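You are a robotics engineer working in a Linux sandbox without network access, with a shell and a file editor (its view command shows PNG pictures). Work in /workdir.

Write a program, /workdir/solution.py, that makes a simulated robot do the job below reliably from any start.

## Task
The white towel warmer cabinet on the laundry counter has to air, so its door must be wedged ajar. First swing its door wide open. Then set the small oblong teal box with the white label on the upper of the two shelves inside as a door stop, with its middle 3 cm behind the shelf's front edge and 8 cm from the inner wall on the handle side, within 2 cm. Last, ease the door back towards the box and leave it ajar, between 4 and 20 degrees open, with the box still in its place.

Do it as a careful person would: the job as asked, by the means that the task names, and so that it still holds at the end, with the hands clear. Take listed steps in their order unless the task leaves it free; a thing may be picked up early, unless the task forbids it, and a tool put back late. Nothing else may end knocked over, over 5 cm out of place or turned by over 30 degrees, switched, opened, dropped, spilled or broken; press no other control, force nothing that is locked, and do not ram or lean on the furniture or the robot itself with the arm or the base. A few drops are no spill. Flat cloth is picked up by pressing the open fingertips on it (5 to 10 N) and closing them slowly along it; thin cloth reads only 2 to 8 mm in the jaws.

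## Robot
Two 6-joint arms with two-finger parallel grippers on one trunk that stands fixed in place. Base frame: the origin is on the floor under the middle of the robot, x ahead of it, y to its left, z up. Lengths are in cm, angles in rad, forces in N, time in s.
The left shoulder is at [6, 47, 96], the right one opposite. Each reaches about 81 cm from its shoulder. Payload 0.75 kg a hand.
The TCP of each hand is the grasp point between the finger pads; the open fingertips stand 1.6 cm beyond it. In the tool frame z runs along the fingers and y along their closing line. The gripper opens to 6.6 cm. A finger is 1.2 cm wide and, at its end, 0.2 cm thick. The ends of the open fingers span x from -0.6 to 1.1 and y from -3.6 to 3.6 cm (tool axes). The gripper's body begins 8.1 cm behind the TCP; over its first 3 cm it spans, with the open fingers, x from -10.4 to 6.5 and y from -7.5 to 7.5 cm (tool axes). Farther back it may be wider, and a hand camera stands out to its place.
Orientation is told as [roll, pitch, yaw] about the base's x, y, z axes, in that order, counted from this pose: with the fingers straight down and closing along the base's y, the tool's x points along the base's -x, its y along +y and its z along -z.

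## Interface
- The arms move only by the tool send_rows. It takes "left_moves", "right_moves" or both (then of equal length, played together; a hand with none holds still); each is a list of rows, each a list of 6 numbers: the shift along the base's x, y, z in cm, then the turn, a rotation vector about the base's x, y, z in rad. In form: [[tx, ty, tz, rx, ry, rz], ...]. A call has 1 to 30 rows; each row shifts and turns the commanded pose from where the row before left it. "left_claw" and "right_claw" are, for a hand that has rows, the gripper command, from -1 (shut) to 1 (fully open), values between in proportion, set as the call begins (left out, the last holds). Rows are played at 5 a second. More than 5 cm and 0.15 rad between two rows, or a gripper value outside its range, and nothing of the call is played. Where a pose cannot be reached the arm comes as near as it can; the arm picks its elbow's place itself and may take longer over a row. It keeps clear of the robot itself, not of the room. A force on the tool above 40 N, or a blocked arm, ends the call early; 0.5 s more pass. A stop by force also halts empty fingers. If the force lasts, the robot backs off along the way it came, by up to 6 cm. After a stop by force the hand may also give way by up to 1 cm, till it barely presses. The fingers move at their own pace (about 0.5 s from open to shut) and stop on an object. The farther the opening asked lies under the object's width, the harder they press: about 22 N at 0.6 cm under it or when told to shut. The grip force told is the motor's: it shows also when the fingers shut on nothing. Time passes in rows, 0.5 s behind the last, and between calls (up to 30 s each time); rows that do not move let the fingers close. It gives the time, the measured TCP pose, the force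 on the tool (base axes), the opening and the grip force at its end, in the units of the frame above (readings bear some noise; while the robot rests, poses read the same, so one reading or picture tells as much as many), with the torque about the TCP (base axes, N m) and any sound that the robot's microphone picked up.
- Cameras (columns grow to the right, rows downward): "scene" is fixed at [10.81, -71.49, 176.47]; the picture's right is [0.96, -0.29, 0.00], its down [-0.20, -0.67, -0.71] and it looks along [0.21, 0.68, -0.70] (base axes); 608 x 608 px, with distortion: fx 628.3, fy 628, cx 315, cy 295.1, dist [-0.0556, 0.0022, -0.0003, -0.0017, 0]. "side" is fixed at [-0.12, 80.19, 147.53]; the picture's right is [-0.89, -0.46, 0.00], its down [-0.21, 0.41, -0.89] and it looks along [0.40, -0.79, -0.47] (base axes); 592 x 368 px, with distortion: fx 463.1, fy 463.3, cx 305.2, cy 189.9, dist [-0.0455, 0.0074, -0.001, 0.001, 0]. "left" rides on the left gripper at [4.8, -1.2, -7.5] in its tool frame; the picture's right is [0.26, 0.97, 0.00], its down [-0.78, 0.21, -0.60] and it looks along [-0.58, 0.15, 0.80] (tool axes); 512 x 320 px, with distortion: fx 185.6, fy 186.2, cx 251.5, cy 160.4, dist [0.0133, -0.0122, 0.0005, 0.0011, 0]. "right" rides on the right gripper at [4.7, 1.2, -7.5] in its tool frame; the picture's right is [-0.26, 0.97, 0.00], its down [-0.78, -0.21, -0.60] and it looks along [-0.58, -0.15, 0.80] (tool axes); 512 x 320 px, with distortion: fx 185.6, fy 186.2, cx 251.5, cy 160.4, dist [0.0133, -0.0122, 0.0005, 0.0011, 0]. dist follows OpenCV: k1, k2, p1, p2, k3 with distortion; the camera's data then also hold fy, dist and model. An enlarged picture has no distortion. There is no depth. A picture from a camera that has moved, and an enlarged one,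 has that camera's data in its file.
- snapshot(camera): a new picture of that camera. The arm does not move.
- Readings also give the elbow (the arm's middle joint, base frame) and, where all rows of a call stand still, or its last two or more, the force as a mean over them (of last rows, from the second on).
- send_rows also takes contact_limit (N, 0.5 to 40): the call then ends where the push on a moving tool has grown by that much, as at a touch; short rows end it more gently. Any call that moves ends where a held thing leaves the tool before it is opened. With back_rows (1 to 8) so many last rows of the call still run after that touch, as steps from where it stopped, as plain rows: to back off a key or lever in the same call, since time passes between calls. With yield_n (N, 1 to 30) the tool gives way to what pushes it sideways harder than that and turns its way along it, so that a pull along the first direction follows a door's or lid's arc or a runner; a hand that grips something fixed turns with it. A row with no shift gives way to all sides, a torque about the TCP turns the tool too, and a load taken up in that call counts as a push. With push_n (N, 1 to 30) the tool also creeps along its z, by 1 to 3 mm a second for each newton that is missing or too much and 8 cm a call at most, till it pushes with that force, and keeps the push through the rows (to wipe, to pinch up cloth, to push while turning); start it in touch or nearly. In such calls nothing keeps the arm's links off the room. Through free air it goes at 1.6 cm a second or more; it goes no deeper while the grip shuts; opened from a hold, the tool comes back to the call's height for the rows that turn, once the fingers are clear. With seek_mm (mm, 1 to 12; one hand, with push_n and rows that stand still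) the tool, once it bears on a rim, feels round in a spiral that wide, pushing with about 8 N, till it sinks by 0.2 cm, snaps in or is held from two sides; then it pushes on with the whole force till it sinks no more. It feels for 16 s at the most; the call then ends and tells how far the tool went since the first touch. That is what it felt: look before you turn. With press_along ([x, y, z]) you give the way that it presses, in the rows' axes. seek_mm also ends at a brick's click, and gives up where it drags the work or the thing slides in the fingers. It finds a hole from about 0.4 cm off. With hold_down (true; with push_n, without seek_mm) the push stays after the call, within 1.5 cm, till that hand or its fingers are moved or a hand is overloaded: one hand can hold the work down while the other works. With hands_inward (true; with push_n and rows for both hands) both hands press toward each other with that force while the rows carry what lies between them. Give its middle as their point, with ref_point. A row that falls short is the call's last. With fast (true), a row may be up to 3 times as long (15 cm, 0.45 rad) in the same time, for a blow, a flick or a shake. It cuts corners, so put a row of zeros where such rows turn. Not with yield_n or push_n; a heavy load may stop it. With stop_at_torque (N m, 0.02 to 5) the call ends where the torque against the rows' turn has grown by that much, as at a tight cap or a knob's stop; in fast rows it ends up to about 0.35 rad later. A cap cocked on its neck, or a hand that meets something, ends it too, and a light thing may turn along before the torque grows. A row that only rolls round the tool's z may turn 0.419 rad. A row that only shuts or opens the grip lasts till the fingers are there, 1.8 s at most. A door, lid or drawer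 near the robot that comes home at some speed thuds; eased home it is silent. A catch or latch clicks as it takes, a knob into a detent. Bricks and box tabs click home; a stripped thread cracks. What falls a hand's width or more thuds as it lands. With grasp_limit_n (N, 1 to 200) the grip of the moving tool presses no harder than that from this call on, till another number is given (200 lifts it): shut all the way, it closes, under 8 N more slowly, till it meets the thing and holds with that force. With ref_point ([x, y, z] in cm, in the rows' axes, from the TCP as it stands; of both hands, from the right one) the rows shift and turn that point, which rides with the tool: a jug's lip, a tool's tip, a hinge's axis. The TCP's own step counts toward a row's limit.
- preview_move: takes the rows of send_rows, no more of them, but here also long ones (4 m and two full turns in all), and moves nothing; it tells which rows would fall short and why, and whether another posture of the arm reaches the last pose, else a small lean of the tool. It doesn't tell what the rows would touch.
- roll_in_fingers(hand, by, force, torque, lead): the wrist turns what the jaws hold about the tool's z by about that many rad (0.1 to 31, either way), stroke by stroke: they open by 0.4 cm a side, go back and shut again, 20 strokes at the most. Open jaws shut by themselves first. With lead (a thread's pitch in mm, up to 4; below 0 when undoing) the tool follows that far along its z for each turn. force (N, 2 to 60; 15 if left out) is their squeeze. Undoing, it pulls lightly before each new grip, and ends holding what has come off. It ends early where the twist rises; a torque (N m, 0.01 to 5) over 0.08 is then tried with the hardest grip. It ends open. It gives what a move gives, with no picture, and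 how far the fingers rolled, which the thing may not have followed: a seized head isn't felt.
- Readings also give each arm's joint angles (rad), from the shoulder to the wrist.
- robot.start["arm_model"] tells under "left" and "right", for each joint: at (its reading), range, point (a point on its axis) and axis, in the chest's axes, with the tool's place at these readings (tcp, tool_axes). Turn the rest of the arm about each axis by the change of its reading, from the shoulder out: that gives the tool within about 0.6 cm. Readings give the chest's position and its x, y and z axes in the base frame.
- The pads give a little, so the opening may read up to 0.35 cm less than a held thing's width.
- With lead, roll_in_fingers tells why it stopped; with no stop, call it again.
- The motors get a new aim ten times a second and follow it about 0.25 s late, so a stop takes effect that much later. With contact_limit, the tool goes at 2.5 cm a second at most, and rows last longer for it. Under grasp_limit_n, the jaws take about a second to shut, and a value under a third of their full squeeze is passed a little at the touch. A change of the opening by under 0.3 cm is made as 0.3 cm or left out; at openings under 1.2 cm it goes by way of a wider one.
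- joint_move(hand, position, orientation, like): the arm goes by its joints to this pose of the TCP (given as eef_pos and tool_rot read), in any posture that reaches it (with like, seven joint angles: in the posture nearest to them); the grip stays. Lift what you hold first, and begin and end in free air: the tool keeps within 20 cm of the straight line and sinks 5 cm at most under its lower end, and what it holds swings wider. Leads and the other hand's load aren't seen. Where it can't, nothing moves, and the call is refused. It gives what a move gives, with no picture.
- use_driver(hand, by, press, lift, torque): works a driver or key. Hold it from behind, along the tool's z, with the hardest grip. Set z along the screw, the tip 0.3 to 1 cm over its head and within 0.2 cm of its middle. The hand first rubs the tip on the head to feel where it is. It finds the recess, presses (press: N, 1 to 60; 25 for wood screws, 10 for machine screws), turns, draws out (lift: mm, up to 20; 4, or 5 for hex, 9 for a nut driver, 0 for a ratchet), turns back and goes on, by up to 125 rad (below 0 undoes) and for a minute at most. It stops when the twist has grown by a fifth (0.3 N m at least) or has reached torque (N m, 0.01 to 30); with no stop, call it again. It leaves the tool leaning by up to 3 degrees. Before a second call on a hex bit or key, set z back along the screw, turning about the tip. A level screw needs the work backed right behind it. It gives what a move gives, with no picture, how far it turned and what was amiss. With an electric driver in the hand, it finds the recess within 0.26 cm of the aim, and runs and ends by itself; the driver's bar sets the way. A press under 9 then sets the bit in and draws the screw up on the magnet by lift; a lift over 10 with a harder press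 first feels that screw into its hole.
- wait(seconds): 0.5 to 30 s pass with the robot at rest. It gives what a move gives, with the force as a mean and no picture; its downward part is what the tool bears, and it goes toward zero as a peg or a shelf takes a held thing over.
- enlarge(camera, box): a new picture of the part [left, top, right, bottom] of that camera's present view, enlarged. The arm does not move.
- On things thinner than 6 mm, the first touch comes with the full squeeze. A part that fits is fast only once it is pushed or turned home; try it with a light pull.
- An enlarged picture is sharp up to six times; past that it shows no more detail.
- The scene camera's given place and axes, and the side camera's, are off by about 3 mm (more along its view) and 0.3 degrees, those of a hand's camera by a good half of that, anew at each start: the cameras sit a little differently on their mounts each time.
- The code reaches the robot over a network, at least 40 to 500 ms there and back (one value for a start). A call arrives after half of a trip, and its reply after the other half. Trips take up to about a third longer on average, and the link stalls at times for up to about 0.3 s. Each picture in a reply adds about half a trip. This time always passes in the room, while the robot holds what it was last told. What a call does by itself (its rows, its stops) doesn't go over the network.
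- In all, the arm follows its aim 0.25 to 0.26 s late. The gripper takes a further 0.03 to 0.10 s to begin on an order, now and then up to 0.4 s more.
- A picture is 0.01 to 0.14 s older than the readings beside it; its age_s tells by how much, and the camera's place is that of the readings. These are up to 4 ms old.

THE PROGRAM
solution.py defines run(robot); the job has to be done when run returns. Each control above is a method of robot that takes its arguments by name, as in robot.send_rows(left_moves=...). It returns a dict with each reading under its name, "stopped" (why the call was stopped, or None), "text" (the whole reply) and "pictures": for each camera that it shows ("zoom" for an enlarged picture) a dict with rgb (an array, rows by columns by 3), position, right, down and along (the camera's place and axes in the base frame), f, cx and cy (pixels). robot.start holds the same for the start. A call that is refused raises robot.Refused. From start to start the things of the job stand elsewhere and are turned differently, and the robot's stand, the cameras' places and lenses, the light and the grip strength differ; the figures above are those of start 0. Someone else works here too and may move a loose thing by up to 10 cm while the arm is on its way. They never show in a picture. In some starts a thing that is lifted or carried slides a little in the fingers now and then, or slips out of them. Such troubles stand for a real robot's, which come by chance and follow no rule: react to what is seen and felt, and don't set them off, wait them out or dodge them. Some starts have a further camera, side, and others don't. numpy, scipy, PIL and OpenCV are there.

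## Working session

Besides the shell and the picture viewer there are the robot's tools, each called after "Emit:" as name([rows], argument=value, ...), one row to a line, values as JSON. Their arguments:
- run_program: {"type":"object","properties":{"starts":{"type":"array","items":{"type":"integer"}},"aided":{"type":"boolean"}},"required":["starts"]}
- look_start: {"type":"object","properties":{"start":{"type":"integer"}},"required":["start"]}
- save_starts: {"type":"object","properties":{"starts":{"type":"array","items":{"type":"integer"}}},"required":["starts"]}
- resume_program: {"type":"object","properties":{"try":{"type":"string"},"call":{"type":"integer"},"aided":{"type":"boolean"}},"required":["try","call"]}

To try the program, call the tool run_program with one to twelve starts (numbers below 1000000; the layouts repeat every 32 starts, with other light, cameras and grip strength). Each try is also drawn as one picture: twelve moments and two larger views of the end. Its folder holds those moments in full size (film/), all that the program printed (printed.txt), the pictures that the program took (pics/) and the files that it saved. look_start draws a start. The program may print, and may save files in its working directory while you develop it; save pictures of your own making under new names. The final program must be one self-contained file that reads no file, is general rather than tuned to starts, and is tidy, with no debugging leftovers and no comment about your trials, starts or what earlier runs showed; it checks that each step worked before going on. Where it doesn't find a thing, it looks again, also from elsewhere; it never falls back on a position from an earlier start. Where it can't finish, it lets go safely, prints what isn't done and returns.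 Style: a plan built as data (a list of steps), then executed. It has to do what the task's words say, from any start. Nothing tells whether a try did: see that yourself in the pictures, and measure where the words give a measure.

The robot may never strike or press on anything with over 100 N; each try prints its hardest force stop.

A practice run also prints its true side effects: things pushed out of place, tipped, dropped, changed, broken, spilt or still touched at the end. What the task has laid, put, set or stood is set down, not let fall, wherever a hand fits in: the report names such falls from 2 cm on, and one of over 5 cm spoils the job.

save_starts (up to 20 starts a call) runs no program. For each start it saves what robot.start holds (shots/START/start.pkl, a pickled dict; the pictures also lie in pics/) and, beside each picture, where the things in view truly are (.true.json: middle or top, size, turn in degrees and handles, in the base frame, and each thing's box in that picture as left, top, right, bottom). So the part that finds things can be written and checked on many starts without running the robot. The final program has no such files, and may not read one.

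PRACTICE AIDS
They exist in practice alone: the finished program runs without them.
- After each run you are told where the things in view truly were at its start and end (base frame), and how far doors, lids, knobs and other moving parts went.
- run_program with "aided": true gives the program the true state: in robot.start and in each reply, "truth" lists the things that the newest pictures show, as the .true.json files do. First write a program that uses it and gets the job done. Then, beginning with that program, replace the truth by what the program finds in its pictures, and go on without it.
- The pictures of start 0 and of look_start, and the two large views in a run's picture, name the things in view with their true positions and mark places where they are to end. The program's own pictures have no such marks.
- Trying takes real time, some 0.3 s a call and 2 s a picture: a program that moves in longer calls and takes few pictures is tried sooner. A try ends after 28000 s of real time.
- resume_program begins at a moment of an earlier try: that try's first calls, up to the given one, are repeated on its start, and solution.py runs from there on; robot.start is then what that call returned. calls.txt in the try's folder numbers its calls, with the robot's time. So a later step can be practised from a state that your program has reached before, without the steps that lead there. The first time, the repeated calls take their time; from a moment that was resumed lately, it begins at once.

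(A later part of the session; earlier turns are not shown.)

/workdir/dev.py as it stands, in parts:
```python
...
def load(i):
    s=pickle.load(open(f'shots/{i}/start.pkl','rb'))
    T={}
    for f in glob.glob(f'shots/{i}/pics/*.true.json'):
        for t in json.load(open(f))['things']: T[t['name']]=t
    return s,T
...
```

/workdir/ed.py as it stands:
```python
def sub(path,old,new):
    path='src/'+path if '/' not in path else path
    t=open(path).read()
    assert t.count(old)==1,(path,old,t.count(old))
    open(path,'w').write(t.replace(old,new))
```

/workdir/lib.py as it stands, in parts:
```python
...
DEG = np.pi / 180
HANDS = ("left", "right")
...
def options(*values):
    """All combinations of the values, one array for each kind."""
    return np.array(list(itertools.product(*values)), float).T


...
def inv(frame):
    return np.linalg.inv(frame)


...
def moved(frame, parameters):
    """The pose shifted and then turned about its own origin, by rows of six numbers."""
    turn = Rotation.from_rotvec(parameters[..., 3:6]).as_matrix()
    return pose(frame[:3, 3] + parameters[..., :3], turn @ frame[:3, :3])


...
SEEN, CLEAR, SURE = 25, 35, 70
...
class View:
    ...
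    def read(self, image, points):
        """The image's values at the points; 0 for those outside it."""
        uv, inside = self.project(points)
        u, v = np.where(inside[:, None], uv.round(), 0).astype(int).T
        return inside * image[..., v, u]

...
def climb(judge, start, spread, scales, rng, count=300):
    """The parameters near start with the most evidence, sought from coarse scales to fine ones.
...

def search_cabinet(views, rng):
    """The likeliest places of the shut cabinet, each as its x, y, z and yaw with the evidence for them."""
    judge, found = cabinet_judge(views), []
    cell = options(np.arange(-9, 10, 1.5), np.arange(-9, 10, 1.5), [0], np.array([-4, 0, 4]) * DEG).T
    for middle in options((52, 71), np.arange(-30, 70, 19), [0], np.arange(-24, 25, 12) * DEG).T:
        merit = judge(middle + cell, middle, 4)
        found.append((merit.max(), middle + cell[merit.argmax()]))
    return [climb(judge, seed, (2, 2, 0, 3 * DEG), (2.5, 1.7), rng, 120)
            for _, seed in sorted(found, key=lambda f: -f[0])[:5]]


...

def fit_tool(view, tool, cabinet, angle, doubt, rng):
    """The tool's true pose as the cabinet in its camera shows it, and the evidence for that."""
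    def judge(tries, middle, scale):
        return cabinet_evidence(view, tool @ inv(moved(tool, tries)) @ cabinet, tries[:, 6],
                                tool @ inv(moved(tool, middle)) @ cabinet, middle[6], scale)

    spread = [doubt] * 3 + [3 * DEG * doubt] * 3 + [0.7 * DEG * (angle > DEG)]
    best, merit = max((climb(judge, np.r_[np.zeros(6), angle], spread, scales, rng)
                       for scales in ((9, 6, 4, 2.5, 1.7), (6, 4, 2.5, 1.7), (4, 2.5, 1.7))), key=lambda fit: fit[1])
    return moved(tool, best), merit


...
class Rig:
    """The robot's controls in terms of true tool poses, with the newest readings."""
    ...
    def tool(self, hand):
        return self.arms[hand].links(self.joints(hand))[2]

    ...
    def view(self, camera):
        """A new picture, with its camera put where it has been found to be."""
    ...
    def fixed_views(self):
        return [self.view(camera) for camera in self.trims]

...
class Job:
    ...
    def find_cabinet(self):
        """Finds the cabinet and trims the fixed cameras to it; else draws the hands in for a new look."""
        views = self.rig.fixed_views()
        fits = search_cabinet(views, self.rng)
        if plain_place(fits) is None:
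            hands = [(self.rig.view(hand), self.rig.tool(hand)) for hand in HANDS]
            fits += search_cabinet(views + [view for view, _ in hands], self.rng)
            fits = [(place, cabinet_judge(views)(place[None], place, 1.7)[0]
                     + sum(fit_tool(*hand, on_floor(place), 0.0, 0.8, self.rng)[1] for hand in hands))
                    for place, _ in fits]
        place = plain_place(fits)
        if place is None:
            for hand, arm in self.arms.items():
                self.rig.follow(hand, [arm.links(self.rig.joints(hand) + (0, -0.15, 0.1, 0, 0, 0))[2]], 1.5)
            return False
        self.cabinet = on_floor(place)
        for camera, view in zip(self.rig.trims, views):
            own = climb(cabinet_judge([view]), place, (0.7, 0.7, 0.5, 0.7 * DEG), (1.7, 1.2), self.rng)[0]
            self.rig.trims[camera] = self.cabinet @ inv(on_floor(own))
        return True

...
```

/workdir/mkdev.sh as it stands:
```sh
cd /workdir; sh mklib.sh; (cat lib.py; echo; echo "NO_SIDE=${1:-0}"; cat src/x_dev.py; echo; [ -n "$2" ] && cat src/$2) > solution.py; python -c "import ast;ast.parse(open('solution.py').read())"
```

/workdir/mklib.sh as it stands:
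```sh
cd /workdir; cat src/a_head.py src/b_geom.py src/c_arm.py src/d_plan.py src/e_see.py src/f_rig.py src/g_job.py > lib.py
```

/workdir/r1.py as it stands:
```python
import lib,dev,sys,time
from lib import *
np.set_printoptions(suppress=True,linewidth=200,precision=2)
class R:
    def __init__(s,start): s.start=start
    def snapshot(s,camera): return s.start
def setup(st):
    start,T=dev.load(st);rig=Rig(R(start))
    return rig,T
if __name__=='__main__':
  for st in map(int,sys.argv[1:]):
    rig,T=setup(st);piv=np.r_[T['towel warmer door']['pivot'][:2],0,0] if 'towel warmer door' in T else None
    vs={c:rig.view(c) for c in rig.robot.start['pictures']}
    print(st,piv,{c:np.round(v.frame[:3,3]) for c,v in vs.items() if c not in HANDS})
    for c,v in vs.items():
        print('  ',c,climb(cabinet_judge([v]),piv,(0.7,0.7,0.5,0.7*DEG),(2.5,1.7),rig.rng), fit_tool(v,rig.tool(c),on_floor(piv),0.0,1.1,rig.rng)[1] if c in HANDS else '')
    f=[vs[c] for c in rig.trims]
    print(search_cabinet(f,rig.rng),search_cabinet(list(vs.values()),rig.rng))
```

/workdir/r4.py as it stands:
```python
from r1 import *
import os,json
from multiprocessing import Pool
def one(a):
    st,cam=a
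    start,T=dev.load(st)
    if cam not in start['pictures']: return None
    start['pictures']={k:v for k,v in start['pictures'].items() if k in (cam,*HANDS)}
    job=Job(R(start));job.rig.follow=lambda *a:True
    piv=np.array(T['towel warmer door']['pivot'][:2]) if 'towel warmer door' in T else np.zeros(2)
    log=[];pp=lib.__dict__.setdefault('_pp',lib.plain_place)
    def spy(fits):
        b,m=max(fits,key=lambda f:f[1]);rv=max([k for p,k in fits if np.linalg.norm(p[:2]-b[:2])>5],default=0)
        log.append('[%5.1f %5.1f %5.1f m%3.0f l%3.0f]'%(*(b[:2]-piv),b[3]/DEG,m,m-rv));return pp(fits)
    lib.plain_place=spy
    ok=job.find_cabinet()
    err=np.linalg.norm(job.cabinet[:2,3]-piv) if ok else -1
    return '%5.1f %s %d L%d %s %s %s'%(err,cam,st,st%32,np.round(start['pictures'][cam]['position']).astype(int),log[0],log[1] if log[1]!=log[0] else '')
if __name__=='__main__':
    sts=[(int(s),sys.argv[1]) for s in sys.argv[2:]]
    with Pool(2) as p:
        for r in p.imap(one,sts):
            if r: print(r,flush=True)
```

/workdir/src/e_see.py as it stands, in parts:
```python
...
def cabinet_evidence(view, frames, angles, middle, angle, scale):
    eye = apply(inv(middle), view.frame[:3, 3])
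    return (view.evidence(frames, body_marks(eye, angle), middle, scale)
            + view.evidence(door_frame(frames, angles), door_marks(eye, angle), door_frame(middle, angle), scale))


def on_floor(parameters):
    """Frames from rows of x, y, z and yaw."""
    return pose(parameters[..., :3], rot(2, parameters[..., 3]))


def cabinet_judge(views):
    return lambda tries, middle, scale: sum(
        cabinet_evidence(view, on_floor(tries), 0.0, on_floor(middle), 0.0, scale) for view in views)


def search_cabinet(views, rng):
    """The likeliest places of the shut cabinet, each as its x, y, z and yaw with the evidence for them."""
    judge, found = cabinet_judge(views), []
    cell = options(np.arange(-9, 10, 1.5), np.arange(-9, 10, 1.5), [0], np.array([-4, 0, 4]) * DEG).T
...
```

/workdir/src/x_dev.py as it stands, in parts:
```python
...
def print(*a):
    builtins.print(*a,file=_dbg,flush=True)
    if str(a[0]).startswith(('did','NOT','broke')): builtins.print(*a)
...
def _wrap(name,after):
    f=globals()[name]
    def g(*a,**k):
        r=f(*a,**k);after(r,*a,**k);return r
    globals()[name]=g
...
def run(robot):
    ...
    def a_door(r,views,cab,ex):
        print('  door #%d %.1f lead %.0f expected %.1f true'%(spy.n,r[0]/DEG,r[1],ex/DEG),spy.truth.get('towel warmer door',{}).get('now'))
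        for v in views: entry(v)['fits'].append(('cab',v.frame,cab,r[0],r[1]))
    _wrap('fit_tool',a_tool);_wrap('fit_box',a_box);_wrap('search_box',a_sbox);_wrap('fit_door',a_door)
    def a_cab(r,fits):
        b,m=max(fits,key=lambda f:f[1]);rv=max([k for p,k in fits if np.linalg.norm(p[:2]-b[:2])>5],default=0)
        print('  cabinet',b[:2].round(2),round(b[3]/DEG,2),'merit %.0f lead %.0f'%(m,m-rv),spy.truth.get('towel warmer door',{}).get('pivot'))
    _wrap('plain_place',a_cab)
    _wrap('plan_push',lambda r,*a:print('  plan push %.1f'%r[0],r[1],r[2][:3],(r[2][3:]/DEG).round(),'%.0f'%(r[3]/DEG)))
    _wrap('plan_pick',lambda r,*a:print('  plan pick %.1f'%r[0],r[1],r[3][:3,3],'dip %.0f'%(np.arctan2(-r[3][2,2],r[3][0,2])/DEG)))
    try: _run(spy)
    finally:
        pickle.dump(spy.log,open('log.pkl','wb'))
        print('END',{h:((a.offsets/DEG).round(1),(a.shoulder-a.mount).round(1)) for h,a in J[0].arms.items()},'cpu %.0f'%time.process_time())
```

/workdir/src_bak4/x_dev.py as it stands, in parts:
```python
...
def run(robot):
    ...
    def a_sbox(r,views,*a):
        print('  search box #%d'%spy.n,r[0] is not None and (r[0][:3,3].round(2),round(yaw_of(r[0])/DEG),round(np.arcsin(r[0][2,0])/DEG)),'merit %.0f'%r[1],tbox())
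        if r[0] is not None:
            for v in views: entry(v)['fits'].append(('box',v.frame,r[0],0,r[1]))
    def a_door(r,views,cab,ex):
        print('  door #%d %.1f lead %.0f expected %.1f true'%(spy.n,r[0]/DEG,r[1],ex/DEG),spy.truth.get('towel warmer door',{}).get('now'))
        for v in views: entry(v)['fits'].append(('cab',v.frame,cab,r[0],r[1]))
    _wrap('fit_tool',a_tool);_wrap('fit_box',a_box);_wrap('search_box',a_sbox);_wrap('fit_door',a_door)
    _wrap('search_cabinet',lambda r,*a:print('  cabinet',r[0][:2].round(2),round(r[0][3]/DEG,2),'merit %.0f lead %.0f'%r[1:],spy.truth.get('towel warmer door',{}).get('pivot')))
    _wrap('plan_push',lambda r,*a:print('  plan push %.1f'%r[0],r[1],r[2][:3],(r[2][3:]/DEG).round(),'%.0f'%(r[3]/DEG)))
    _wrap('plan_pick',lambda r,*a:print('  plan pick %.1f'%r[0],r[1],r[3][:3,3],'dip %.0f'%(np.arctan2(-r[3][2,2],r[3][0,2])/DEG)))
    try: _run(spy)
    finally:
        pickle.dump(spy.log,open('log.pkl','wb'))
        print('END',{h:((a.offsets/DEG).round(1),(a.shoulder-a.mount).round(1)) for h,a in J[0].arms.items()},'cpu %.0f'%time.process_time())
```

```bash
cd /workdir; python - <<'E'
from ed import sub
sub('e_see.py','''def cabinet_judge(views):
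    return lambda tries, middle, scale: sum(
        cabinet_evidence(view, on_floor(tries), 0.0, on_floor(middle), 0.0, scale) for view in views)
''','''def cabinet_judge(views):
    """Gives the evidence for places of the shut cabinet; those that face the robot have a head start."""
    def judge(tries, middle, scale):
        return (sum(cabinet_evidence(view, on_floor(tries), 0.0, on_floor(middle), 0.0, scale) for view in views)
                - np.minimum((tries[:, 3] / (2.5 * DEG)) ** 2, 30))

    return judge
''')
E
sh mklib.sh; export OMP_NUM_THREADS=1 OPENBLAS_NUM_THREADS=1; B=$(grep "\] \[.*\] \[" r4b.txt | awk '{print $3}'); python r4.py side $B | sort -n;  python r4.py scene $(grep "\] \[.*\] \[" r4a.txt | awk '{print $3}') | sort -n
```

```text
 -1.0 side 6025 L9 [-151  197  173] [  4.2  -2.6   0.2 m 60 l 30] [  6.2  -3.6  -2.5 m150 l 10]
 -1.0 side 6085 L5 [-85 112 145] [  1.0   0.2   0.2 m 59 l 12] [  1.6  -0.2  -1.6 m162 l 15]
 -1.0 side 6111 L31 [-65 104 139] [ -0.1   0.1  -0.1 m 51 l 21] [-13.2 -55.5   0.3 m 76 l  1]
 -1.0 side 6149 L5 [-86 114 133] [ -0.2   0.8   0.3 m 65 l  7] [ -0.0   0.7   0.1 m160 l  8]
 -1.0 side 6215 L7 [-179  168  161] [  5.6  -3.4  -0.4 m 69 l  3] [  5.6  -3.4  -0.4 m159 l  8]
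 -1.0 side 6230 L22 [-54  88 134] [  1.1  -0.8  -1.9 m 64 l  9] [  1.1  -0.8  -1.9 m153 l 19]
 -1.0 side 6272 L0 [-83 109 156] [  1.2  -1.5  -1.2 m 63 l 28] [  1.2  -1.5  -1.2 m171 l 25]
 -1.0 side 6294 L22 [-85 113 139] [ -0.2   1.3   0.3 m 60 l  8] [ -0.2   1.3   0.3 m170 l 13]
 -1.0 side 6301 L29 [-85 114 134] [ -0.1   1.0   0.1 m 66 l  6] [ -0.1   1.0   0.1 m155 l  9]
 -1.0 side 6304 L0 [-183  179  199] [ 14.3 -79.7  -3.1 m 61 l  7] [ 18.8 -84.5  -2.9 m 97 l  2]
  0.4 side 6080 L0 [-53  87 140] [ -0.2  -0.3  -0.0 m 42 l  4] [ -0.0  -0.4  -1.1 m147 l 37]
  0.5 side 22 L22 [-10  82 122] [  0.1   0.5  -0.7 m103 l 49] 
  0.5 side 6023 L7 [-146  142  162] [  0.5   0.3  -0.5 m 81 l 26] 
  0.6 side 6048 L0 [-27  67 125] [  0.5  -0.3  -2.2 m 57 l 18] [  0.5  -0.3  -2.2 m165 l 74]
  0.6 side 6057 L9 [-81 113 152] [  0.1   0.6   0.1 m 64 l 27] [  0.1   0.6   0.1 m162 l 69]
  0.7 side 6038 L22 [-27  68 122] [  0.3   0.7  -1.3 m 60 l 20] [  0.3   0.7  -1.3 m185 l 82]
  0.7 side 6056 L8 [-89 101 145] [  0.6  -0.4  -0.1 m 89 l 39] 
  0.8 side 6053 L5 [-177  168  170] [  0.7  -0.4  -0.1 m 69 l  2] [  0.7  -0.4  -0.1 m168 l 58]
  1.1 side 9 L9 [ -2  85 130] [  0.9   0.5  -0.9 m 75 l 54] 
  1.2 side 5031 L7 [-122  144  152] [ -0.3   1.1   0.3 m 54 l 10] [ -0.3   1.1   0.3 m154 l 29]
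  1.2 side 6152 L8 [-34  51 127] [  1.2  -0.1   0.3 m 96 l 96] 
  1.3 side 6045 L29 [-163  178  187] [  1.3  -0.2  -0.1 m 51 l 12] [  1.3  -0.2  -0.1 m148 l 79]
  1.3 side 6184 L8 [-36  49 122] [  1.2  -0.5   0.8 m103 l103] 
  1.4 side 6262 L22 [-86 108 152] [ -1.3   0.6  -0.5 m 70 l 36] [ -1.3   0.6  -0.5 m176 l 83]
  1.5 side 199 L7 [ -5  83 135] [  1.4  -0.6  -1.0 m 84 l 45] 
  1.5 side 8 L8 [-71 120 146] [  1.1  -0.9  -0.6 m105 l 40] 
  1.7 side 6134 L22 [-86 108 152] [  1.6  -0.6  -0.9 m 68 l 26] [  1.6  -0.6  -0.9 m185 l 40]
  1.8 side 6312 L8 [-56 129 161] [  1.5  -1.0  -0.7 m 82 l 65] 
  2.7 side 29 L29 [-103  125  133] [  2.2  -1.6  -1.7 m 74 l 74] 
  2.7 side 6279 L7 [-102  161  162] [  2.4  -1.3  -0.9 m 81 l 81] 
  2.9 side 6175 L31 [-130  135  152] [  2.3  -1.7  -2.2 m 81 l 81] 
  4.5 side 6070 L22 [-131  135  147] [  3.9  -2.2  -0.4 m 71 l 43] 
 -1.0 scene 6245 L5 [-54  88 132] [ -1.0  -0.3  -0.8 m 41 l  8] [ -1.0  -0.3  -0.8 m154 l 23]
  0.4 scene 6249 L9 [-119  110  217] [ -0.3   0.3  -0.6 m 90 l 31] 
  0.5 scene 5031 L7 [-56  86 134] [  0.5   0.2  -0.9 m 59 l 21] [  0.5   0.2  -0.9 m159 l 31]
  4.6 scene 6311 L7 [-163  177  190] [ -3.5   2.9   0.0 m 57 l 19] [ -3.5   2.9   0.0 m152 l 57]
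```

```bash
cd /workdir; cat > r5.py <<'E'
from r1 import *
import os,json
from multiprocessing import Pool
SP=float(os.environ.get('SP',0.6))
def refit(views,view,tool,place,rng):
    doubt=np.r_[[SP]*3,[2.5*DEG]*3]
    def judge(tries,middle,scale):
        frames,frame=(tool@inv(moved(tool,p[...,4:]))@on_floor(p) for p in (tries,middle))
        return (cabinet_judge(views)(tries,middle,scale)+cabinet_evidence(view,frames,0.0,frame,0.0,scale)-((tries[:,4:]/doubt)**2).sum(1))
    b,m=max((climb(judge,np.r_[place,np.zeros(6)],np.r_[3,3,0,2*DEG,1.5*doubt],sc,rng) for sc in ((9,6,4,2.5,1.7),(4,2.5,1.7,1.7))),key=lambda f:f[1])
    return b[:4],m
def one(a):
    st,cams=a
    start,T=dev.load(st)
    start['pictures']={k:v for k,v in start['pictures'].items() if k in (*cams,*HANDS)}
    if len(start['pictures'])<3: return
    rig=Rig(R(start));piv=np.array(T['towel warmer door']['pivot'][:2]);rng=rig.rng
    views=rig.fixed_views();t=time.time()
    def f(fits):
        b,m=max(fits,key=lambda f:f[1]);rv=max([k for p,k in fits if np.linalg.norm(p[:2]-b[:2])>5],default=0)
        return '%4.1f [%5.1f %5.1f %5.1f m%3.0f l%3.0f]'%(np.linalg.norm(b[:2]-piv),*(b[:2]-piv),b[3]/DEG,m,m-rv)
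    fits=search_cabinet(views,rng);o=f(fits)
    hv={h:rig.view(h) for h in HANDS}
    fits+=search_cabinet(views+list(hv.values()),rng)
    keep=[]
    for p,m in sorted(fits,key=lambda f:-f[1]):
        if all(np.linalg.norm(p[:2]-k[:2])>3 for k in keep): keep.append(p)
    fits=[refit(views,hv[h],rig.tool(h),p,rng) for p in keep for h in HANDS]
    return '%s  %s  %d L%d %s n%d %.0fs'%(f(fits),o,st,st%32,cams,len(keep),time.time()-t)
if __name__=='__main__':
    sts=[(int(s),sys.argv[1].split(',')) for s in sys.argv[2:]]
    with Pool(2) as p:
        for r in p.imap(one,sts):
            if r: print(r,flush=True)
E
export OMP_NUM_THREADS=1 OPENBLAS_NUM_THREADS=1; B=$(grep "\] \[.*\] \[" r4b.txt | awk '{print $3}'); time python r5.py side $B 6024 1 6271 6240| sort -n;  python r5.py scene 6245 6249 5031 6311 6175 16 11 6301 6057 6112 6046 26| sort -n; python r5.py scene,side 5031 6215 6055 6070 6248 6053 6038 6240 6217 6013 6057 6301 | sort -n
```

```text
 0.3 [  0.0   0.3   0.6 m164 l 87]   1.1 [  0.9   0.5  -0.9 m 75 l 54]  9 L9 ['side'] n3 8s
 0.4 [ -0.2  -0.3  -0.1 m133 l 63]   0.4 [ -0.2  -0.3  -0.0 m 42 l  4]  6080 L0 ['side'] n5 10s
 0.5 [  0.4  -0.3   0.5 m156 l 46]   6.6 [  5.6  -3.4  -0.4 m 69 l  3]  6215 L7 ['side'] n8 13s
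 0.6 [  0.1   0.6  -0.8 m219 l219]   0.5 [  0.1   0.5  -0.7 m103 l 49]  22 L22 ['side'] n3 8s
 0.6 [  0.5  -0.3  -2.1 m153 l114]   0.6 [  0.5  -0.3  -2.2 m 57 l 18]  6048 L0 ['side'] n3 8s
 0.7 [  0.6   0.4  -0.5 m147 l 48]   0.9 [ -0.2   0.8   0.3 m 65 l  7]  6149 L5 ['side'] n4 10s
 0.8 [  0.2  -0.7  -0.9 m157 l 79]   1.9 [  1.2  -1.5  -1.2 m 63 l 28]  6272 L0 ['side'] n3 8s
 0.8 [  0.7   0.3  -1.0 m175 l175]   1.7 [  1.6  -0.6  -0.9 m 68 l 26]  6134 L22 ['side'] n3 7s
 0.8 [  0.7   0.5  -0.5 m149 l149]   1.4 [  1.1  -0.8  -1.9 m 64 l  9]  6230 L22 ['side'] n4 9s
 0.8 [ -0.3   0.8   0.1 m144 l 58]   1.2 [ -0.3   1.1   0.3 m 54 l 10]  5031 L7 ['side'] n4 11s
 0.8 [ -0.4   0.7  -1.4 m160 l 84]   1.4 [ -1.3   0.6  -0.5 m 70 l 36]  6262 L22 ['side'] n2 7s
 0.9 [ -0.1  -0.9  -0.7 m265 l265]   2.5 [ -1.1  -2.2   0.0 m157 l157]  6024 L8 ['side'] n1 6s
 1.0 [  0.7   0.7  -0.9 m143 l 59]   1.0 [ -0.1   1.0   0.1 m 66 l  6]  6301 L29 ['side'] n3 9s
 1.0 [  1.0  -0.3  -0.7 m197 l101]   0.7 [  0.6  -0.4  -0.1 m 89 l 39]  6056 L8 ['side'] n5 10s
 1.0 [ -0.1   1.0   0.6 m167 l126]   0.7 [  0.3   0.7  -1.3 m 60 l 20]  6038 L22 ['side'] n2 7s
 1.1 [  1.1   0.2  -0.5 m144 l 44]   1.0 [  1.0   0.2   0.2 m 59 l 12]  6085 L5 ['side'] n4 9s
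 1.1 [  1.1  -0.2  -1.4 m156 l 49]   0.8 [  0.7  -0.4  -0.1 m 69 l  2]  6053 L5 ['side'] n5 10s
 1.2 [  1.0  -0.7  -0.7 m220 l 75]   1.5 [  1.1  -0.9  -0.6 m105 l 40]  8 L8 ['side'] n3 9s
 1.2 [  1.1  -0.5  -0.7 m163 l 68]   1.5 [  1.4  -0.6  -1.0 m 84 l 45]  199 L7 ['side'] n4 10s
 1.2 [ -0.5   1.1   1.6 m153 l 79]   0.6 [  0.1   0.6   0.1 m 64 l 27]  6057 L9 ['side'] n2 7s
 1.3 [  1.2  -0.5   0.7 m220 l220]   1.3 [  1.2  -0.5   0.8 m103 l103]  6184 L8 ['side'] n2 7s
 1.4 [  0.4   1.3  -0.5 m167 l 83]   1.4 [ -0.2   1.3   0.3 m 60 l  8]  6294 L22 ['side'] n4 9s
 1.4 [  1.4  -0.1  -0.4 m182 l182]   2.3 [  2.3  -0.5  -0.8 m 84 l 84]  6240 L0 ['side'] n2 6s
 1.5 [  1.4  -0.6  -0.7 m172 l172]   2.7 [  2.4  -1.3  -0.9 m 81 l 81]  6279 L7 ['side'] n2 7s
 1.5 [  1.5  -0.3  -0.7 m148 l 64]   4.5 [  3.9  -2.2  -0.4 m 71 l 43]  6070 L22 ['side'] n4 8s
 1.5 [ -0.8  -1.3  -0.5 m235 l235]   3.2 [ -1.7  -2.7  -0.2 m166 l166]  1 L1 ['side'] n2 7s
 1.7 [  1.7   0.1  -0.9 m185 l185]   1.2 [  1.2  -0.1   0.3 m 96 l 96]  6152 L8 ['side'] n2 7s
 1.9 [  1.5  -1.2  -0.7 m184 l123]   1.8 [  1.5  -1.0  -0.7 m 82 l 65]  6312 L8 ['side'] n4 8s
 2.0 [  2.0  -0.0  -2.0 m137 l 66]   1.3 [  1.3  -0.2  -0.1 m 51 l 12]  6045 L29 ['side'] n5 9s
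 2.3 [  0.4   2.2   0.2 m242 l242]   2.7 [  0.6   2.7   0.1 m166 l166]  6271 L31 ['side'] n1 6s
 2.9 [  2.8  -0.8   0.2 m142 l 46]   5.0 [  4.2  -2.6   0.2 m 60 l 30]  6025 L9 ['side'] n3 7s
 4.7 [  3.9  -2.7  -2.0 m165 l165]   2.9 [  2.3  -1.7  -2.2 m 81 l 81]  6175 L31 ['side'] n2 7s
58.0 [-22.7 -53.4  -2.3 m 90 l  7]   2.7 [  2.2  -1.6  -1.7 m 74 l 74]  29 L29 ['side'] n4 8s
58.9 [-22.2 -54.6  -2.3 m 94 l 21]   0.2 [ -0.1   0.1  -0.1 m 51 l 21]  6111 L31 ['side'] n7 10s
87.9 [ 20.7 -85.4  -4.3 m 94 l  4]  80.9 [ 14.3 -79.7  -3.1 m 61 l  7]  6304 L0 ['side'] n7 10s
92.3 [ 23.5 -89.2  -3.1 m112 l  8]   0.5 [  0.5   0.3  -0.5 m 81 l 26]  6023 L7 ['side'] n6 9s
 0.3 [  0.2   0.2  -0.4 m149 l149]   0.5 [  0.5   0.2  -0.9 m 59 l 21]  5031 L7 ['scene'] n2 7s
 0.5 [ -0.3   0.3  -0.4 m178 l178]   0.4 [ -0.3   0.3  -0.6 m 90 l 31]  6249 L9 ['scene'] n2 6s
 0.8 [ -0.7  -0.1  -1.0 m138 l 86]   1.0 [ -1.0  -0.3  -0.8 m 41 l  8]  6245 L5 ['scene'] n4 8s
 1.3 [ -0.8  -1.1  -0.1 m186 l186]   1.8 [ -1.2  -1.3   0.7 m114 l114]  26 L26 ['scene'] n1 6s
 1.6 [  1.3  -0.9  -0.2 m173 l131]   1.7 [  1.5  -0.9  -0.4 m 87 l 62]  6112 L0 ['scene'] n2 7s
 1.6 [  1.4  -0.9  -0.1 m200 l152]   1.8 [  1.6  -0.8  -0.5 m112 l 76]  6057 L9 ['scene'] n3 9s
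 1.8 [  1.5  -1.0   0.1 m208 l208]   1.9 [  1.6  -1.0  -0.0 m132 l132]  6301 L29 ['scene'] n1 5s
 1.8 [ -0.4  -1.7  -0.5 m262 l262]   1.8 [ -0.4  -1.8  -0.5 m188 l188]  6046 L30 ['scene'] n1 6s
 1.9 [ -1.3  -1.5  -0.2 m262 l262]   2.1 [ -1.4  -1.5   0.1 m194 l194]  11 L11 ['scene'] n1 6s
 2.3 [  1.5   1.7   0.3 m197 l197]   2.4 [  1.6   1.8   0.0 m115 l115]  16 L16 ['scene'] n1 6s
 2.5 [ -1.5  -1.9  -0.5 m241 l241]   2.5 [ -1.5  -1.9  -0.6 m169 l169]  6175 L31 ['scene'] n1 9s
 3.1 [ -2.3   2.1   0.6 m129 l 39]   4.6 [ -3.5   2.9   0.0 m 57 l 19]  6311 L7 ['scene'] n4 9s
 0.2 [  0.1   0.2   0.5 m214 l214]   0.3 [  0.1   0.2   0.3 m123 l123]  6055 L7 ['scene', 'side'] n1 6s
 0.3 [ -0.3   0.1  -0.6 m258 l258]   0.3 [ -0.3   0.2  -0.8 m163 l163]  6217 L9 ['scene', 'side'] n1 8s
 0.4 [ -0.3   0.2   0.2 m254 l254]   0.4 [ -0.1   0.3  -0.4 m160 l 58]  6215 L7 ['scene', 'side'] n2 10s
 0.5 [  0.3   0.4   0.0 m268 l268]   0.5 [  0.3   0.5  -0.1 m184 l184]  6053 L5 ['scene', 'side'] n2 9s
 0.5 [  0.4   0.3  -0.9 m202 l 74]   0.2 [  0.2   0.0  -0.0 m110 l 39]  5031 L7 ['scene', 'side'] n3 12s
 0.6 [  0.2   0.6  -1.5 m292 l292]   0.5 [ -0.2   0.4  -0.6 m165 l 85]  6038 L22 ['scene', 'side'] n2 10s
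 0.6 [  0.5  -0.4  -0.1 m297 l297]   0.6 [  0.6  -0.2  -0.3 m197 l197]  6240 L0 ['scene', 'side'] n2 9s
 1.3 [ -1.1   0.8   0.4 m240 l240]   1.4 [ -1.0   0.9   0.1 m161 l161]  6070 L22 ['scene', 'side'] n1 8s
 1.5 [  1.2  -0.8   0.1 m255 l123]   1.7 [  1.5  -0.8  -0.3 m169 l 97]  6057 L9 ['scene', 'side'] n3 12s
 1.7 [  1.5   0.8  -2.0 m266 l266]   1.5 [  1.4   0.7  -1.7 m169 l169]  6013 L29 ['scene', 'side'] n1 8s
 1.8 [  1.5  -1.0   0.1 m264 l145]   1.8 [  1.5  -1.0   0.1 m188 l115]  6301 L29 ['scene', 'side'] n2 10s
 2.2 [  2.0  -0.9  -0.9 m236 l236]   2.3 [  2.1  -0.8  -1.1 m147 l 82]  6248 L8 ['scene', 'side'] n2 10s
real	2m31.587s
user	4m52.323s
sys	0m2.256s
```

```bash
cd /workdir; python - <<'E'
from ed import sub
t=open('src/e_see.py').read()
a=t.index('def search_cabinet');b=t.index('def fit_tool')
t=t[:a]+'''def seek_cabinet(views, rng):
    """The likeliest places of the shut cabinet, each as its x, y, z and yaw."""
    judge, found = cabinet_judge(views), []
    cell = options(np.arange(-9, 10, 1.5), np.arange(-9, 10, 1.5), [0], np.array([-4, 0, 4]) * DEG).T
    for middle in options((52, 71), np.arange(-30, 70, 19), [0], np.arange(-24, 25, 12) * DEG).T:
        merit = judge(middle + cell, middle, 4)
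        found.append((merit.max(), middle + cell[merit.argmax()]))
    return [climb(judge, seed, (2, 2, 0, 3 * DEG), (2.5, 1.7), rng, 120)[0]
            for _, seed in sorted(found, key=lambda f: -f[0])[:5]]


def fit_cabinet(views, hand_view, tool, place, rng):
    """The place near the given one that suits the fixed views and a hand's, which lies a little off its reading."""
    doubt = np.repeat([0.6, 2.5 * DEG], 3)

    def judge(tries, middle, scale):
        frames, frame = (tool @ inv(moved(tool, p[..., 4:])) @ on_floor(p) for p in (tries, middle))
        return (cabinet_judge(views)(tries, middle, scale) + cabinet_evidence(hand_view, frames, 0.0, frame, 0.0, scale)
                - ((tries[:, 4:] / doubt) ** 2).sum(1))

    best, merit = max((climb(judge, np.r_[place, np.zeros(6)], np.r_[3, 3, 0, 2 * DEG, 1.5 * doubt], scales, rng)
                       for scales in ((9, 6, 4, 2.5, 1.7), (4, 2.5, 1.7, 1.7))), key=lambda fit: fit[1])
    return best[:4], merit


def search_cabinet(views, hands, rng):
    """The shut cabinet's place, its evidence and its lead over any other place; hands are (view, tool)."""
    places = []
    for place in seek_cabinet(views, rng) + seek_cabinet(views + [view for view, _ in hands], rng):
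        if all(np.linalg.norm(place[:2] - known[:2]) > 3 for known in places):
            places.append(place)
    fits = [fit_cabinet(views, *hand, place, rng) for place in places for hand in hands]
    best, merit = max(fits, key=lambda fit: fit[1])
    rival = max([m for p, m in fits if np.linalg.norm(p[:2] - best[:2]) > 5], default=0.0)
    return best, merit, merit - rival


'''+t[b:]
open('src/e_see.py','w').write(t)
t=open('src/g_job.py').read()
a=t.index('        fits = search_cabinet(views, self.rng)');b=t.index('            for hand, arm in self.arms.items():\n                self.rig.follow')
t=t[:a]+'''        place, merit, lead = search_cabinet(views, [(self.rig.view(h), self.rig.tool(h)) for h in HANDS], self.rng)
        if merit < SURE + CLEAR or lead < SEEN:
'''+t[b:]
open('src/g_job.py','w').write(t)
t=open('src/x_dev.py').read()
a=t.index('    def a_cab');b=t.index("    _wrap('plan_push'")
t=t[:a]+'''    _wrap('search_cabinet',lambda r,*a:print('  cabinet',r[0][:2].round(2),round(r[0][3]/DEG,2),'merit %.0f lead %.0f'%r[1:],spy.truth.get('towel warmer door',{}).get('pivot')))
'''+t[b:]
open('src/x_dev.py','w').write(t)
E
sh mklib.sh; awk 'length>120' lib.py; cat > r6.py <<'E'
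from r1 import *
import os,json
from multiprocessing import Pool
def one(a):
    st,cams=a
    start,T=dev.load(st)
    start['pictures']={k:v for k,v in start['pictures'].items() if k in (*cams,*HANDS)}
    if len(start['pictures'])<3: return
    rig=Rig(R(start));piv=np.array(T['towel warmer door']['pivot'][:2]);rng=rig.rng
    views=rig.fixed_views();t=time.time()
    b,m,l=search_cabinet(views,[(rig.view(h),rig.tool(h)) for h in HANDS],rng)
    fits=[climb(cabinet_judge(views),p,(2,2,0,3*DEG),(2.5,1.7),rng,120) for p in [np.r_[piv,0,0]]]
    return '%4.1f %4.0f %4.0f [%5.1f %5.1f %5.1f] fixed-only %.1f %.0f  %d L%d %s %.0fs'%(np.linalg.norm(b[:2]-piv),m,l,*(b[:2]-piv),b[3]/DEG,np.linalg.norm(fits[0][0][:2]-piv),fits[0][1],st,st%32,cams,time.time()-t)
if __name__=='__main__':
    sts=[(int(s),sys.argv[1].split(',')) for s in sys.argv[2:]]
    with Pool(2) as p:
        for r in p.imap(one,sts):
            if r: print(r,flush=True)
E
export OMP_NUM_THREADS=1 OPENBLAS_NUM_THREADS=1; (python r6.py scene,side $(ls shots | sort -n) > r6a.txt; python r6.py scene $(ls shots | sort -n) > r6b.txt; echo finished > r6.done) > r6.log 2>&1; cat r6.log
```

```text
Still running in the background as job /tmp/bash_jobs.1000/d8a1ee6cd5bc (pid 5636).
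```

```bash
cd /workdir; wc -l r6a.txt r6b.txt; cat r6.log; sort -n r6a.txt | tail -8; echo; sort -k2,2n r6a.txt | head -5; echo;  sort -k3,3n r6a.txt | head -5; python - <<'E'
import re,numpy as np
for f in ('r6a.txt','r6b.txt'):
    L=open(f).read().splitlines()
    a=np.array([(float(l.split()[0]),float(re.search(r'only (\S+)',l).group(1))) for l in L]);print(f,len(a),a.mean(0),np.percentile(a,95,axis=0),a.max(0))
E
```

```text
  193 r6a.txt
   68 r6b.txt
  261 total
 1.5  255  123 [  1.2  -0.9   0.2] fixed-only 1.6 166  6057 L9 ['scene', 'side'] 11s
 1.5  299  299 [ -1.1  -1.1  -0.4] fixed-only 1.6 226  6175 L31 ['scene', 'side'] 10s
 1.5  348  348 [ -0.3  -1.5  -0.4] fixed-only 1.5 266  6117 L5 ['scene', 'side'] 10s
 1.6  266  266 [  1.5   0.8  -2.0] fixed-only 1.4 169  6013 L29 ['scene', 'side'] 9s
 1.7  366  366 [ -1.3  -1.0   0.8] fixed-only 1.7 299  562 L18 ['scene', 'side'] 11s
 1.7  431  431 [ -1.7  -0.2   0.1] fixed-only 1.7 365  13 L13 ['scene', 'side'] 12s
 1.8  264  145 [  1.5  -1.0   0.0] fixed-only 1.8 185  6301 L29 ['scene', 'side'] 10s
 2.0  235  235 [  1.8  -1.0  -0.3] fixed-only 1.9 145  6248 L8 ['scene', 'side'] 11s

 0.1  200   73 [  0.1   0.1  -0.0] fixed-only 0.1 108  5031 L7 ['scene', 'side'] 11s
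 0.2  214  214 [  0.1   0.2   0.5] fixed-only 0.1 122  6055 L7 ['scene', 'side'] 5s
 0.5  226  226 [  0.4   0.3   0.1] fixed-only 0.5 144  6015 L31 ['scene', 'side'] 7s
 1.3  226  226 [  1.2  -0.4   0.5] fixed-only 1.2 224  6111 L31 ['scene', 'side'] 7s
 2.0  235  235 [  1.8  -1.0  -0.3] fixed-only 1.9 145  6248 L8 ['scene', 'side'] 11s

 0.1  200   73 [  0.1   0.1  -0.0] fixed-only 0.1 108  5031 L7 ['scene', 'side'] 11s
 1.2  327  106 [  1.0   0.7  -0.9] fixed-only 1.1 230  6269 L29 ['scene', 'side'] 15s
 1.5  255  123 [  1.2  -0.9   0.2] fixed-only 1.6 166  6057 L9 ['scene', 'side'] 11s
 0.7  260  130 [  0.7   0.1  -0.2] fixed-only 0.6 176  6149 L5 ['scene', 'side'] 11s
 0.7  319  132 [  0.7  -0.3  -1.0] fixed-only 0.6 197  8 L8 ['scene', 'side'] 15s
r6a.txt 193 [0.62279793 0.6253886 ] [1.3 1.4] [2.  1.9]
r6b.txt 68 [0.78970588 0.79264706] [1.73  1.665] [2.3 2.4]
```

```bash
cd /workdir; python - <<'E'
import re
L=open('r6a.txt').read().splitlines()
g=sorted((float(l.split()[1])-float(re.search(r'only \S+ (\S+)',l).group(1)),re.search(r'  (\d+ L\d+)',l).group(1)) for l in L)
print(g[:25])
import cv2,numpy as np
ims=[cv2.imread('shots/%s/pics/000_left.png'%s.split()[0]) for _,s in g[:9]]
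cv2.imwrite('v/a.png',np.vstack([np.hstack(ims[i:i+3]) for i in (0,3,6)]))
E
```

```text
[(2.0, '6111 L31'), (3.0, '6185 L9'), (5.0, '6023 L7'), (5.0, '6047 L31'), (6.0, '6079 L31'), (6.0, '6176 L0'), (9.0, '6304 L0'), (10.0, '133 L5'), (10.0, '29 L29'), (10.0, '6181 L5'), (62.0, '430 L14'), (65.0, '4 L4'), (65.0, '6009 L25'), (65.0, '6066 L18'), (66.0, '13 L13'), (67.0, '496 L16'), (67.0, '562 L18'), (67.0, '6017 L1'), (67.0, '6034 L18'), (67.0, '6035 L19'), (67.0, '6075 L27'), (68.0, '6065 L17'), (68.0, '6109 L29'), (69.0, '6004 L20'), (69.0, '6008 L24')]
```

View /workdir/v/a.png

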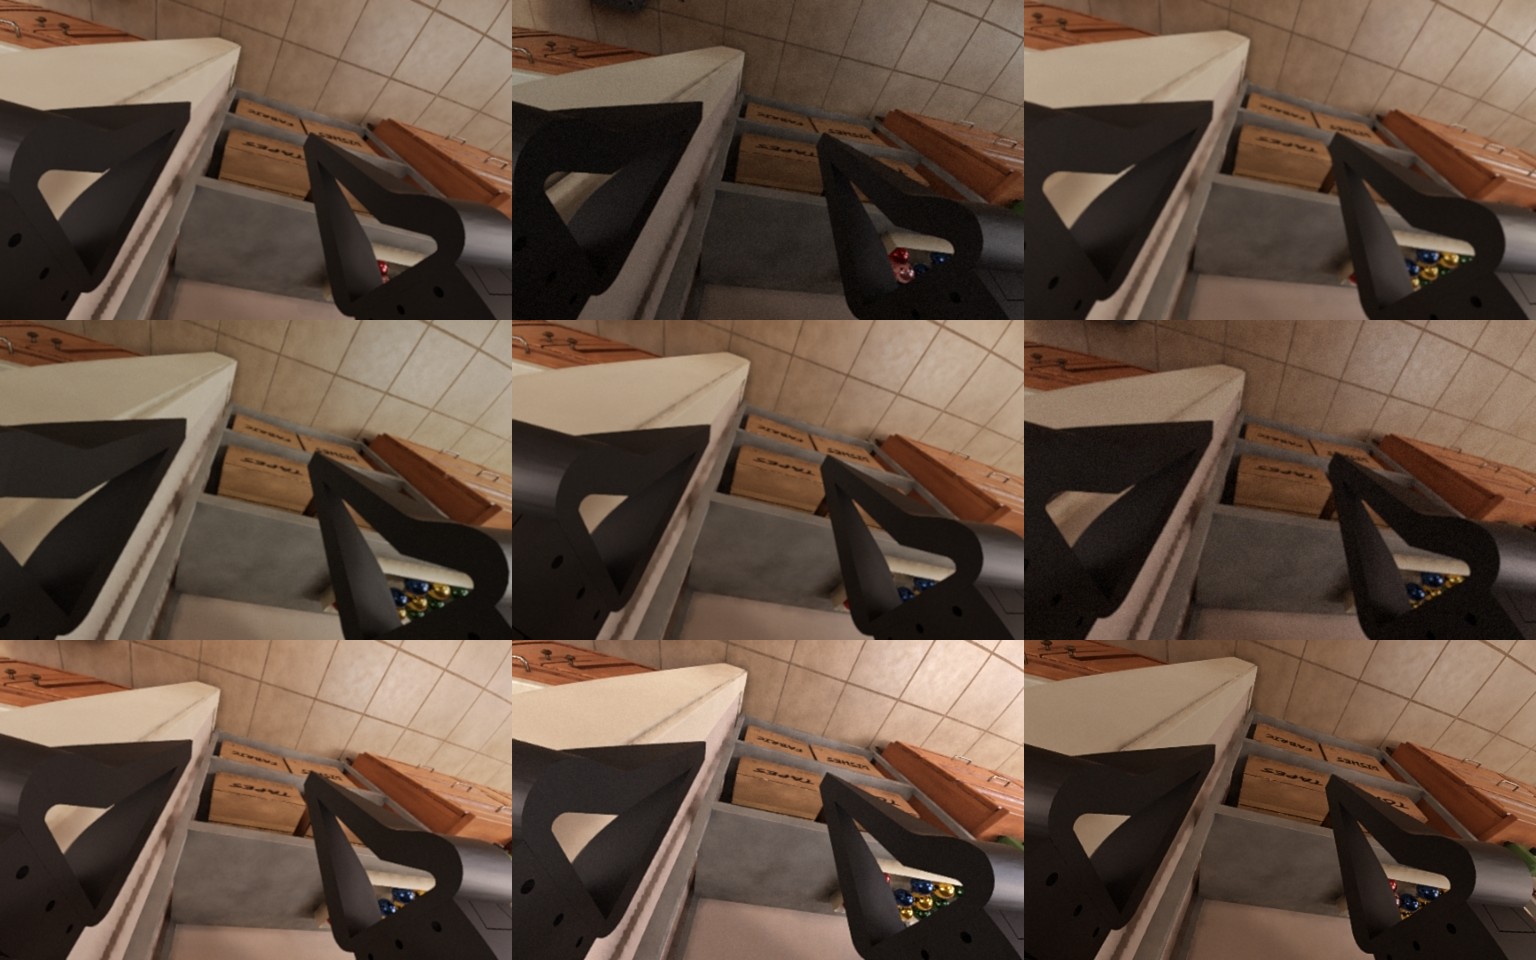

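```bash
cd /workdir; while [ ! -f r6.done ]; do sleep 5; done; sort -n r6b.txt | tail -5; echo; sort -k2,2n r6b.txt | head -6; echo;  sort -k3,3n r6b.txt | head -5; sh mkdev.sh 0
```

```text
 2.0  262  262 [ -1.3  -1.5  -0.0] fixed-only 2.0 194  11 L11 ['scene'] 7s
 2.1  160  160 [  1.9  -1.0  -0.1] fixed-only 2.0 71  6248 L8 ['scene'] 7s
 2.3  197  197 [  1.5   1.7   0.3] fixed-only 2.4 113  16 L16 ['scene'] 7s
 2.4  241  241 [ -1.5  -1.9  -0.5] fixed-only 2.4 169  6175 L31 ['scene'] 7s
 3.3  129   39 [ -2.4   2.2   0.6] fixed-only 4.3 57  6311 L7 ['scene'] 10s

 3.3  129   39 [ -2.4   2.2   0.6] fixed-only 4.3 57  6311 L7 ['scene'] 10s
 1.2  138   86 [ -1.0   0.7  -0.1] fixed-only 1.2 41  6245 L5 ['scene'] 9s
 0.3  149  149 [  0.2   0.2  -0.4] fixed-only 0.2 56  5031 L7 ['scene'] 9s
 1.1  150  150 [  1.1  -0.2  -0.0] fixed-only 1.1 144  6176 L0 ['scene'] 5s
 0.5  151  151 [  0.4   0.3  -0.8] fixed-only 0.3 79  6205 L29 ['scene'] 6s
 0.3  159  159 [  0.0   0.3   0.1] fixed-only 0.3 150  6181 L5 ['scene'] 5s

 3.3  129   39 [ -2.4   2.2   0.6] fixed-only 4.3 57  6311 L7 ['scene'] 10s
 1.2  138   86 [ -1.0   0.7  -0.1] fixed-only 1.2 41  6245 L5 ['scene'] 9s
 1.3  181  101 [  0.6   1.2  -1.0] fixed-only 1.2 84  6013 L29 ['scene'] 10s
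 0.5  176  110 [  0.4  -0.4  -0.4] fixed-only 0.4 83  265 L9 ['scene'] 11s
 0.4  179  118 [  0.4  -0.2  -0.3] fixed-only 0.7 81  6217 L9 ['scene'] 8s
```

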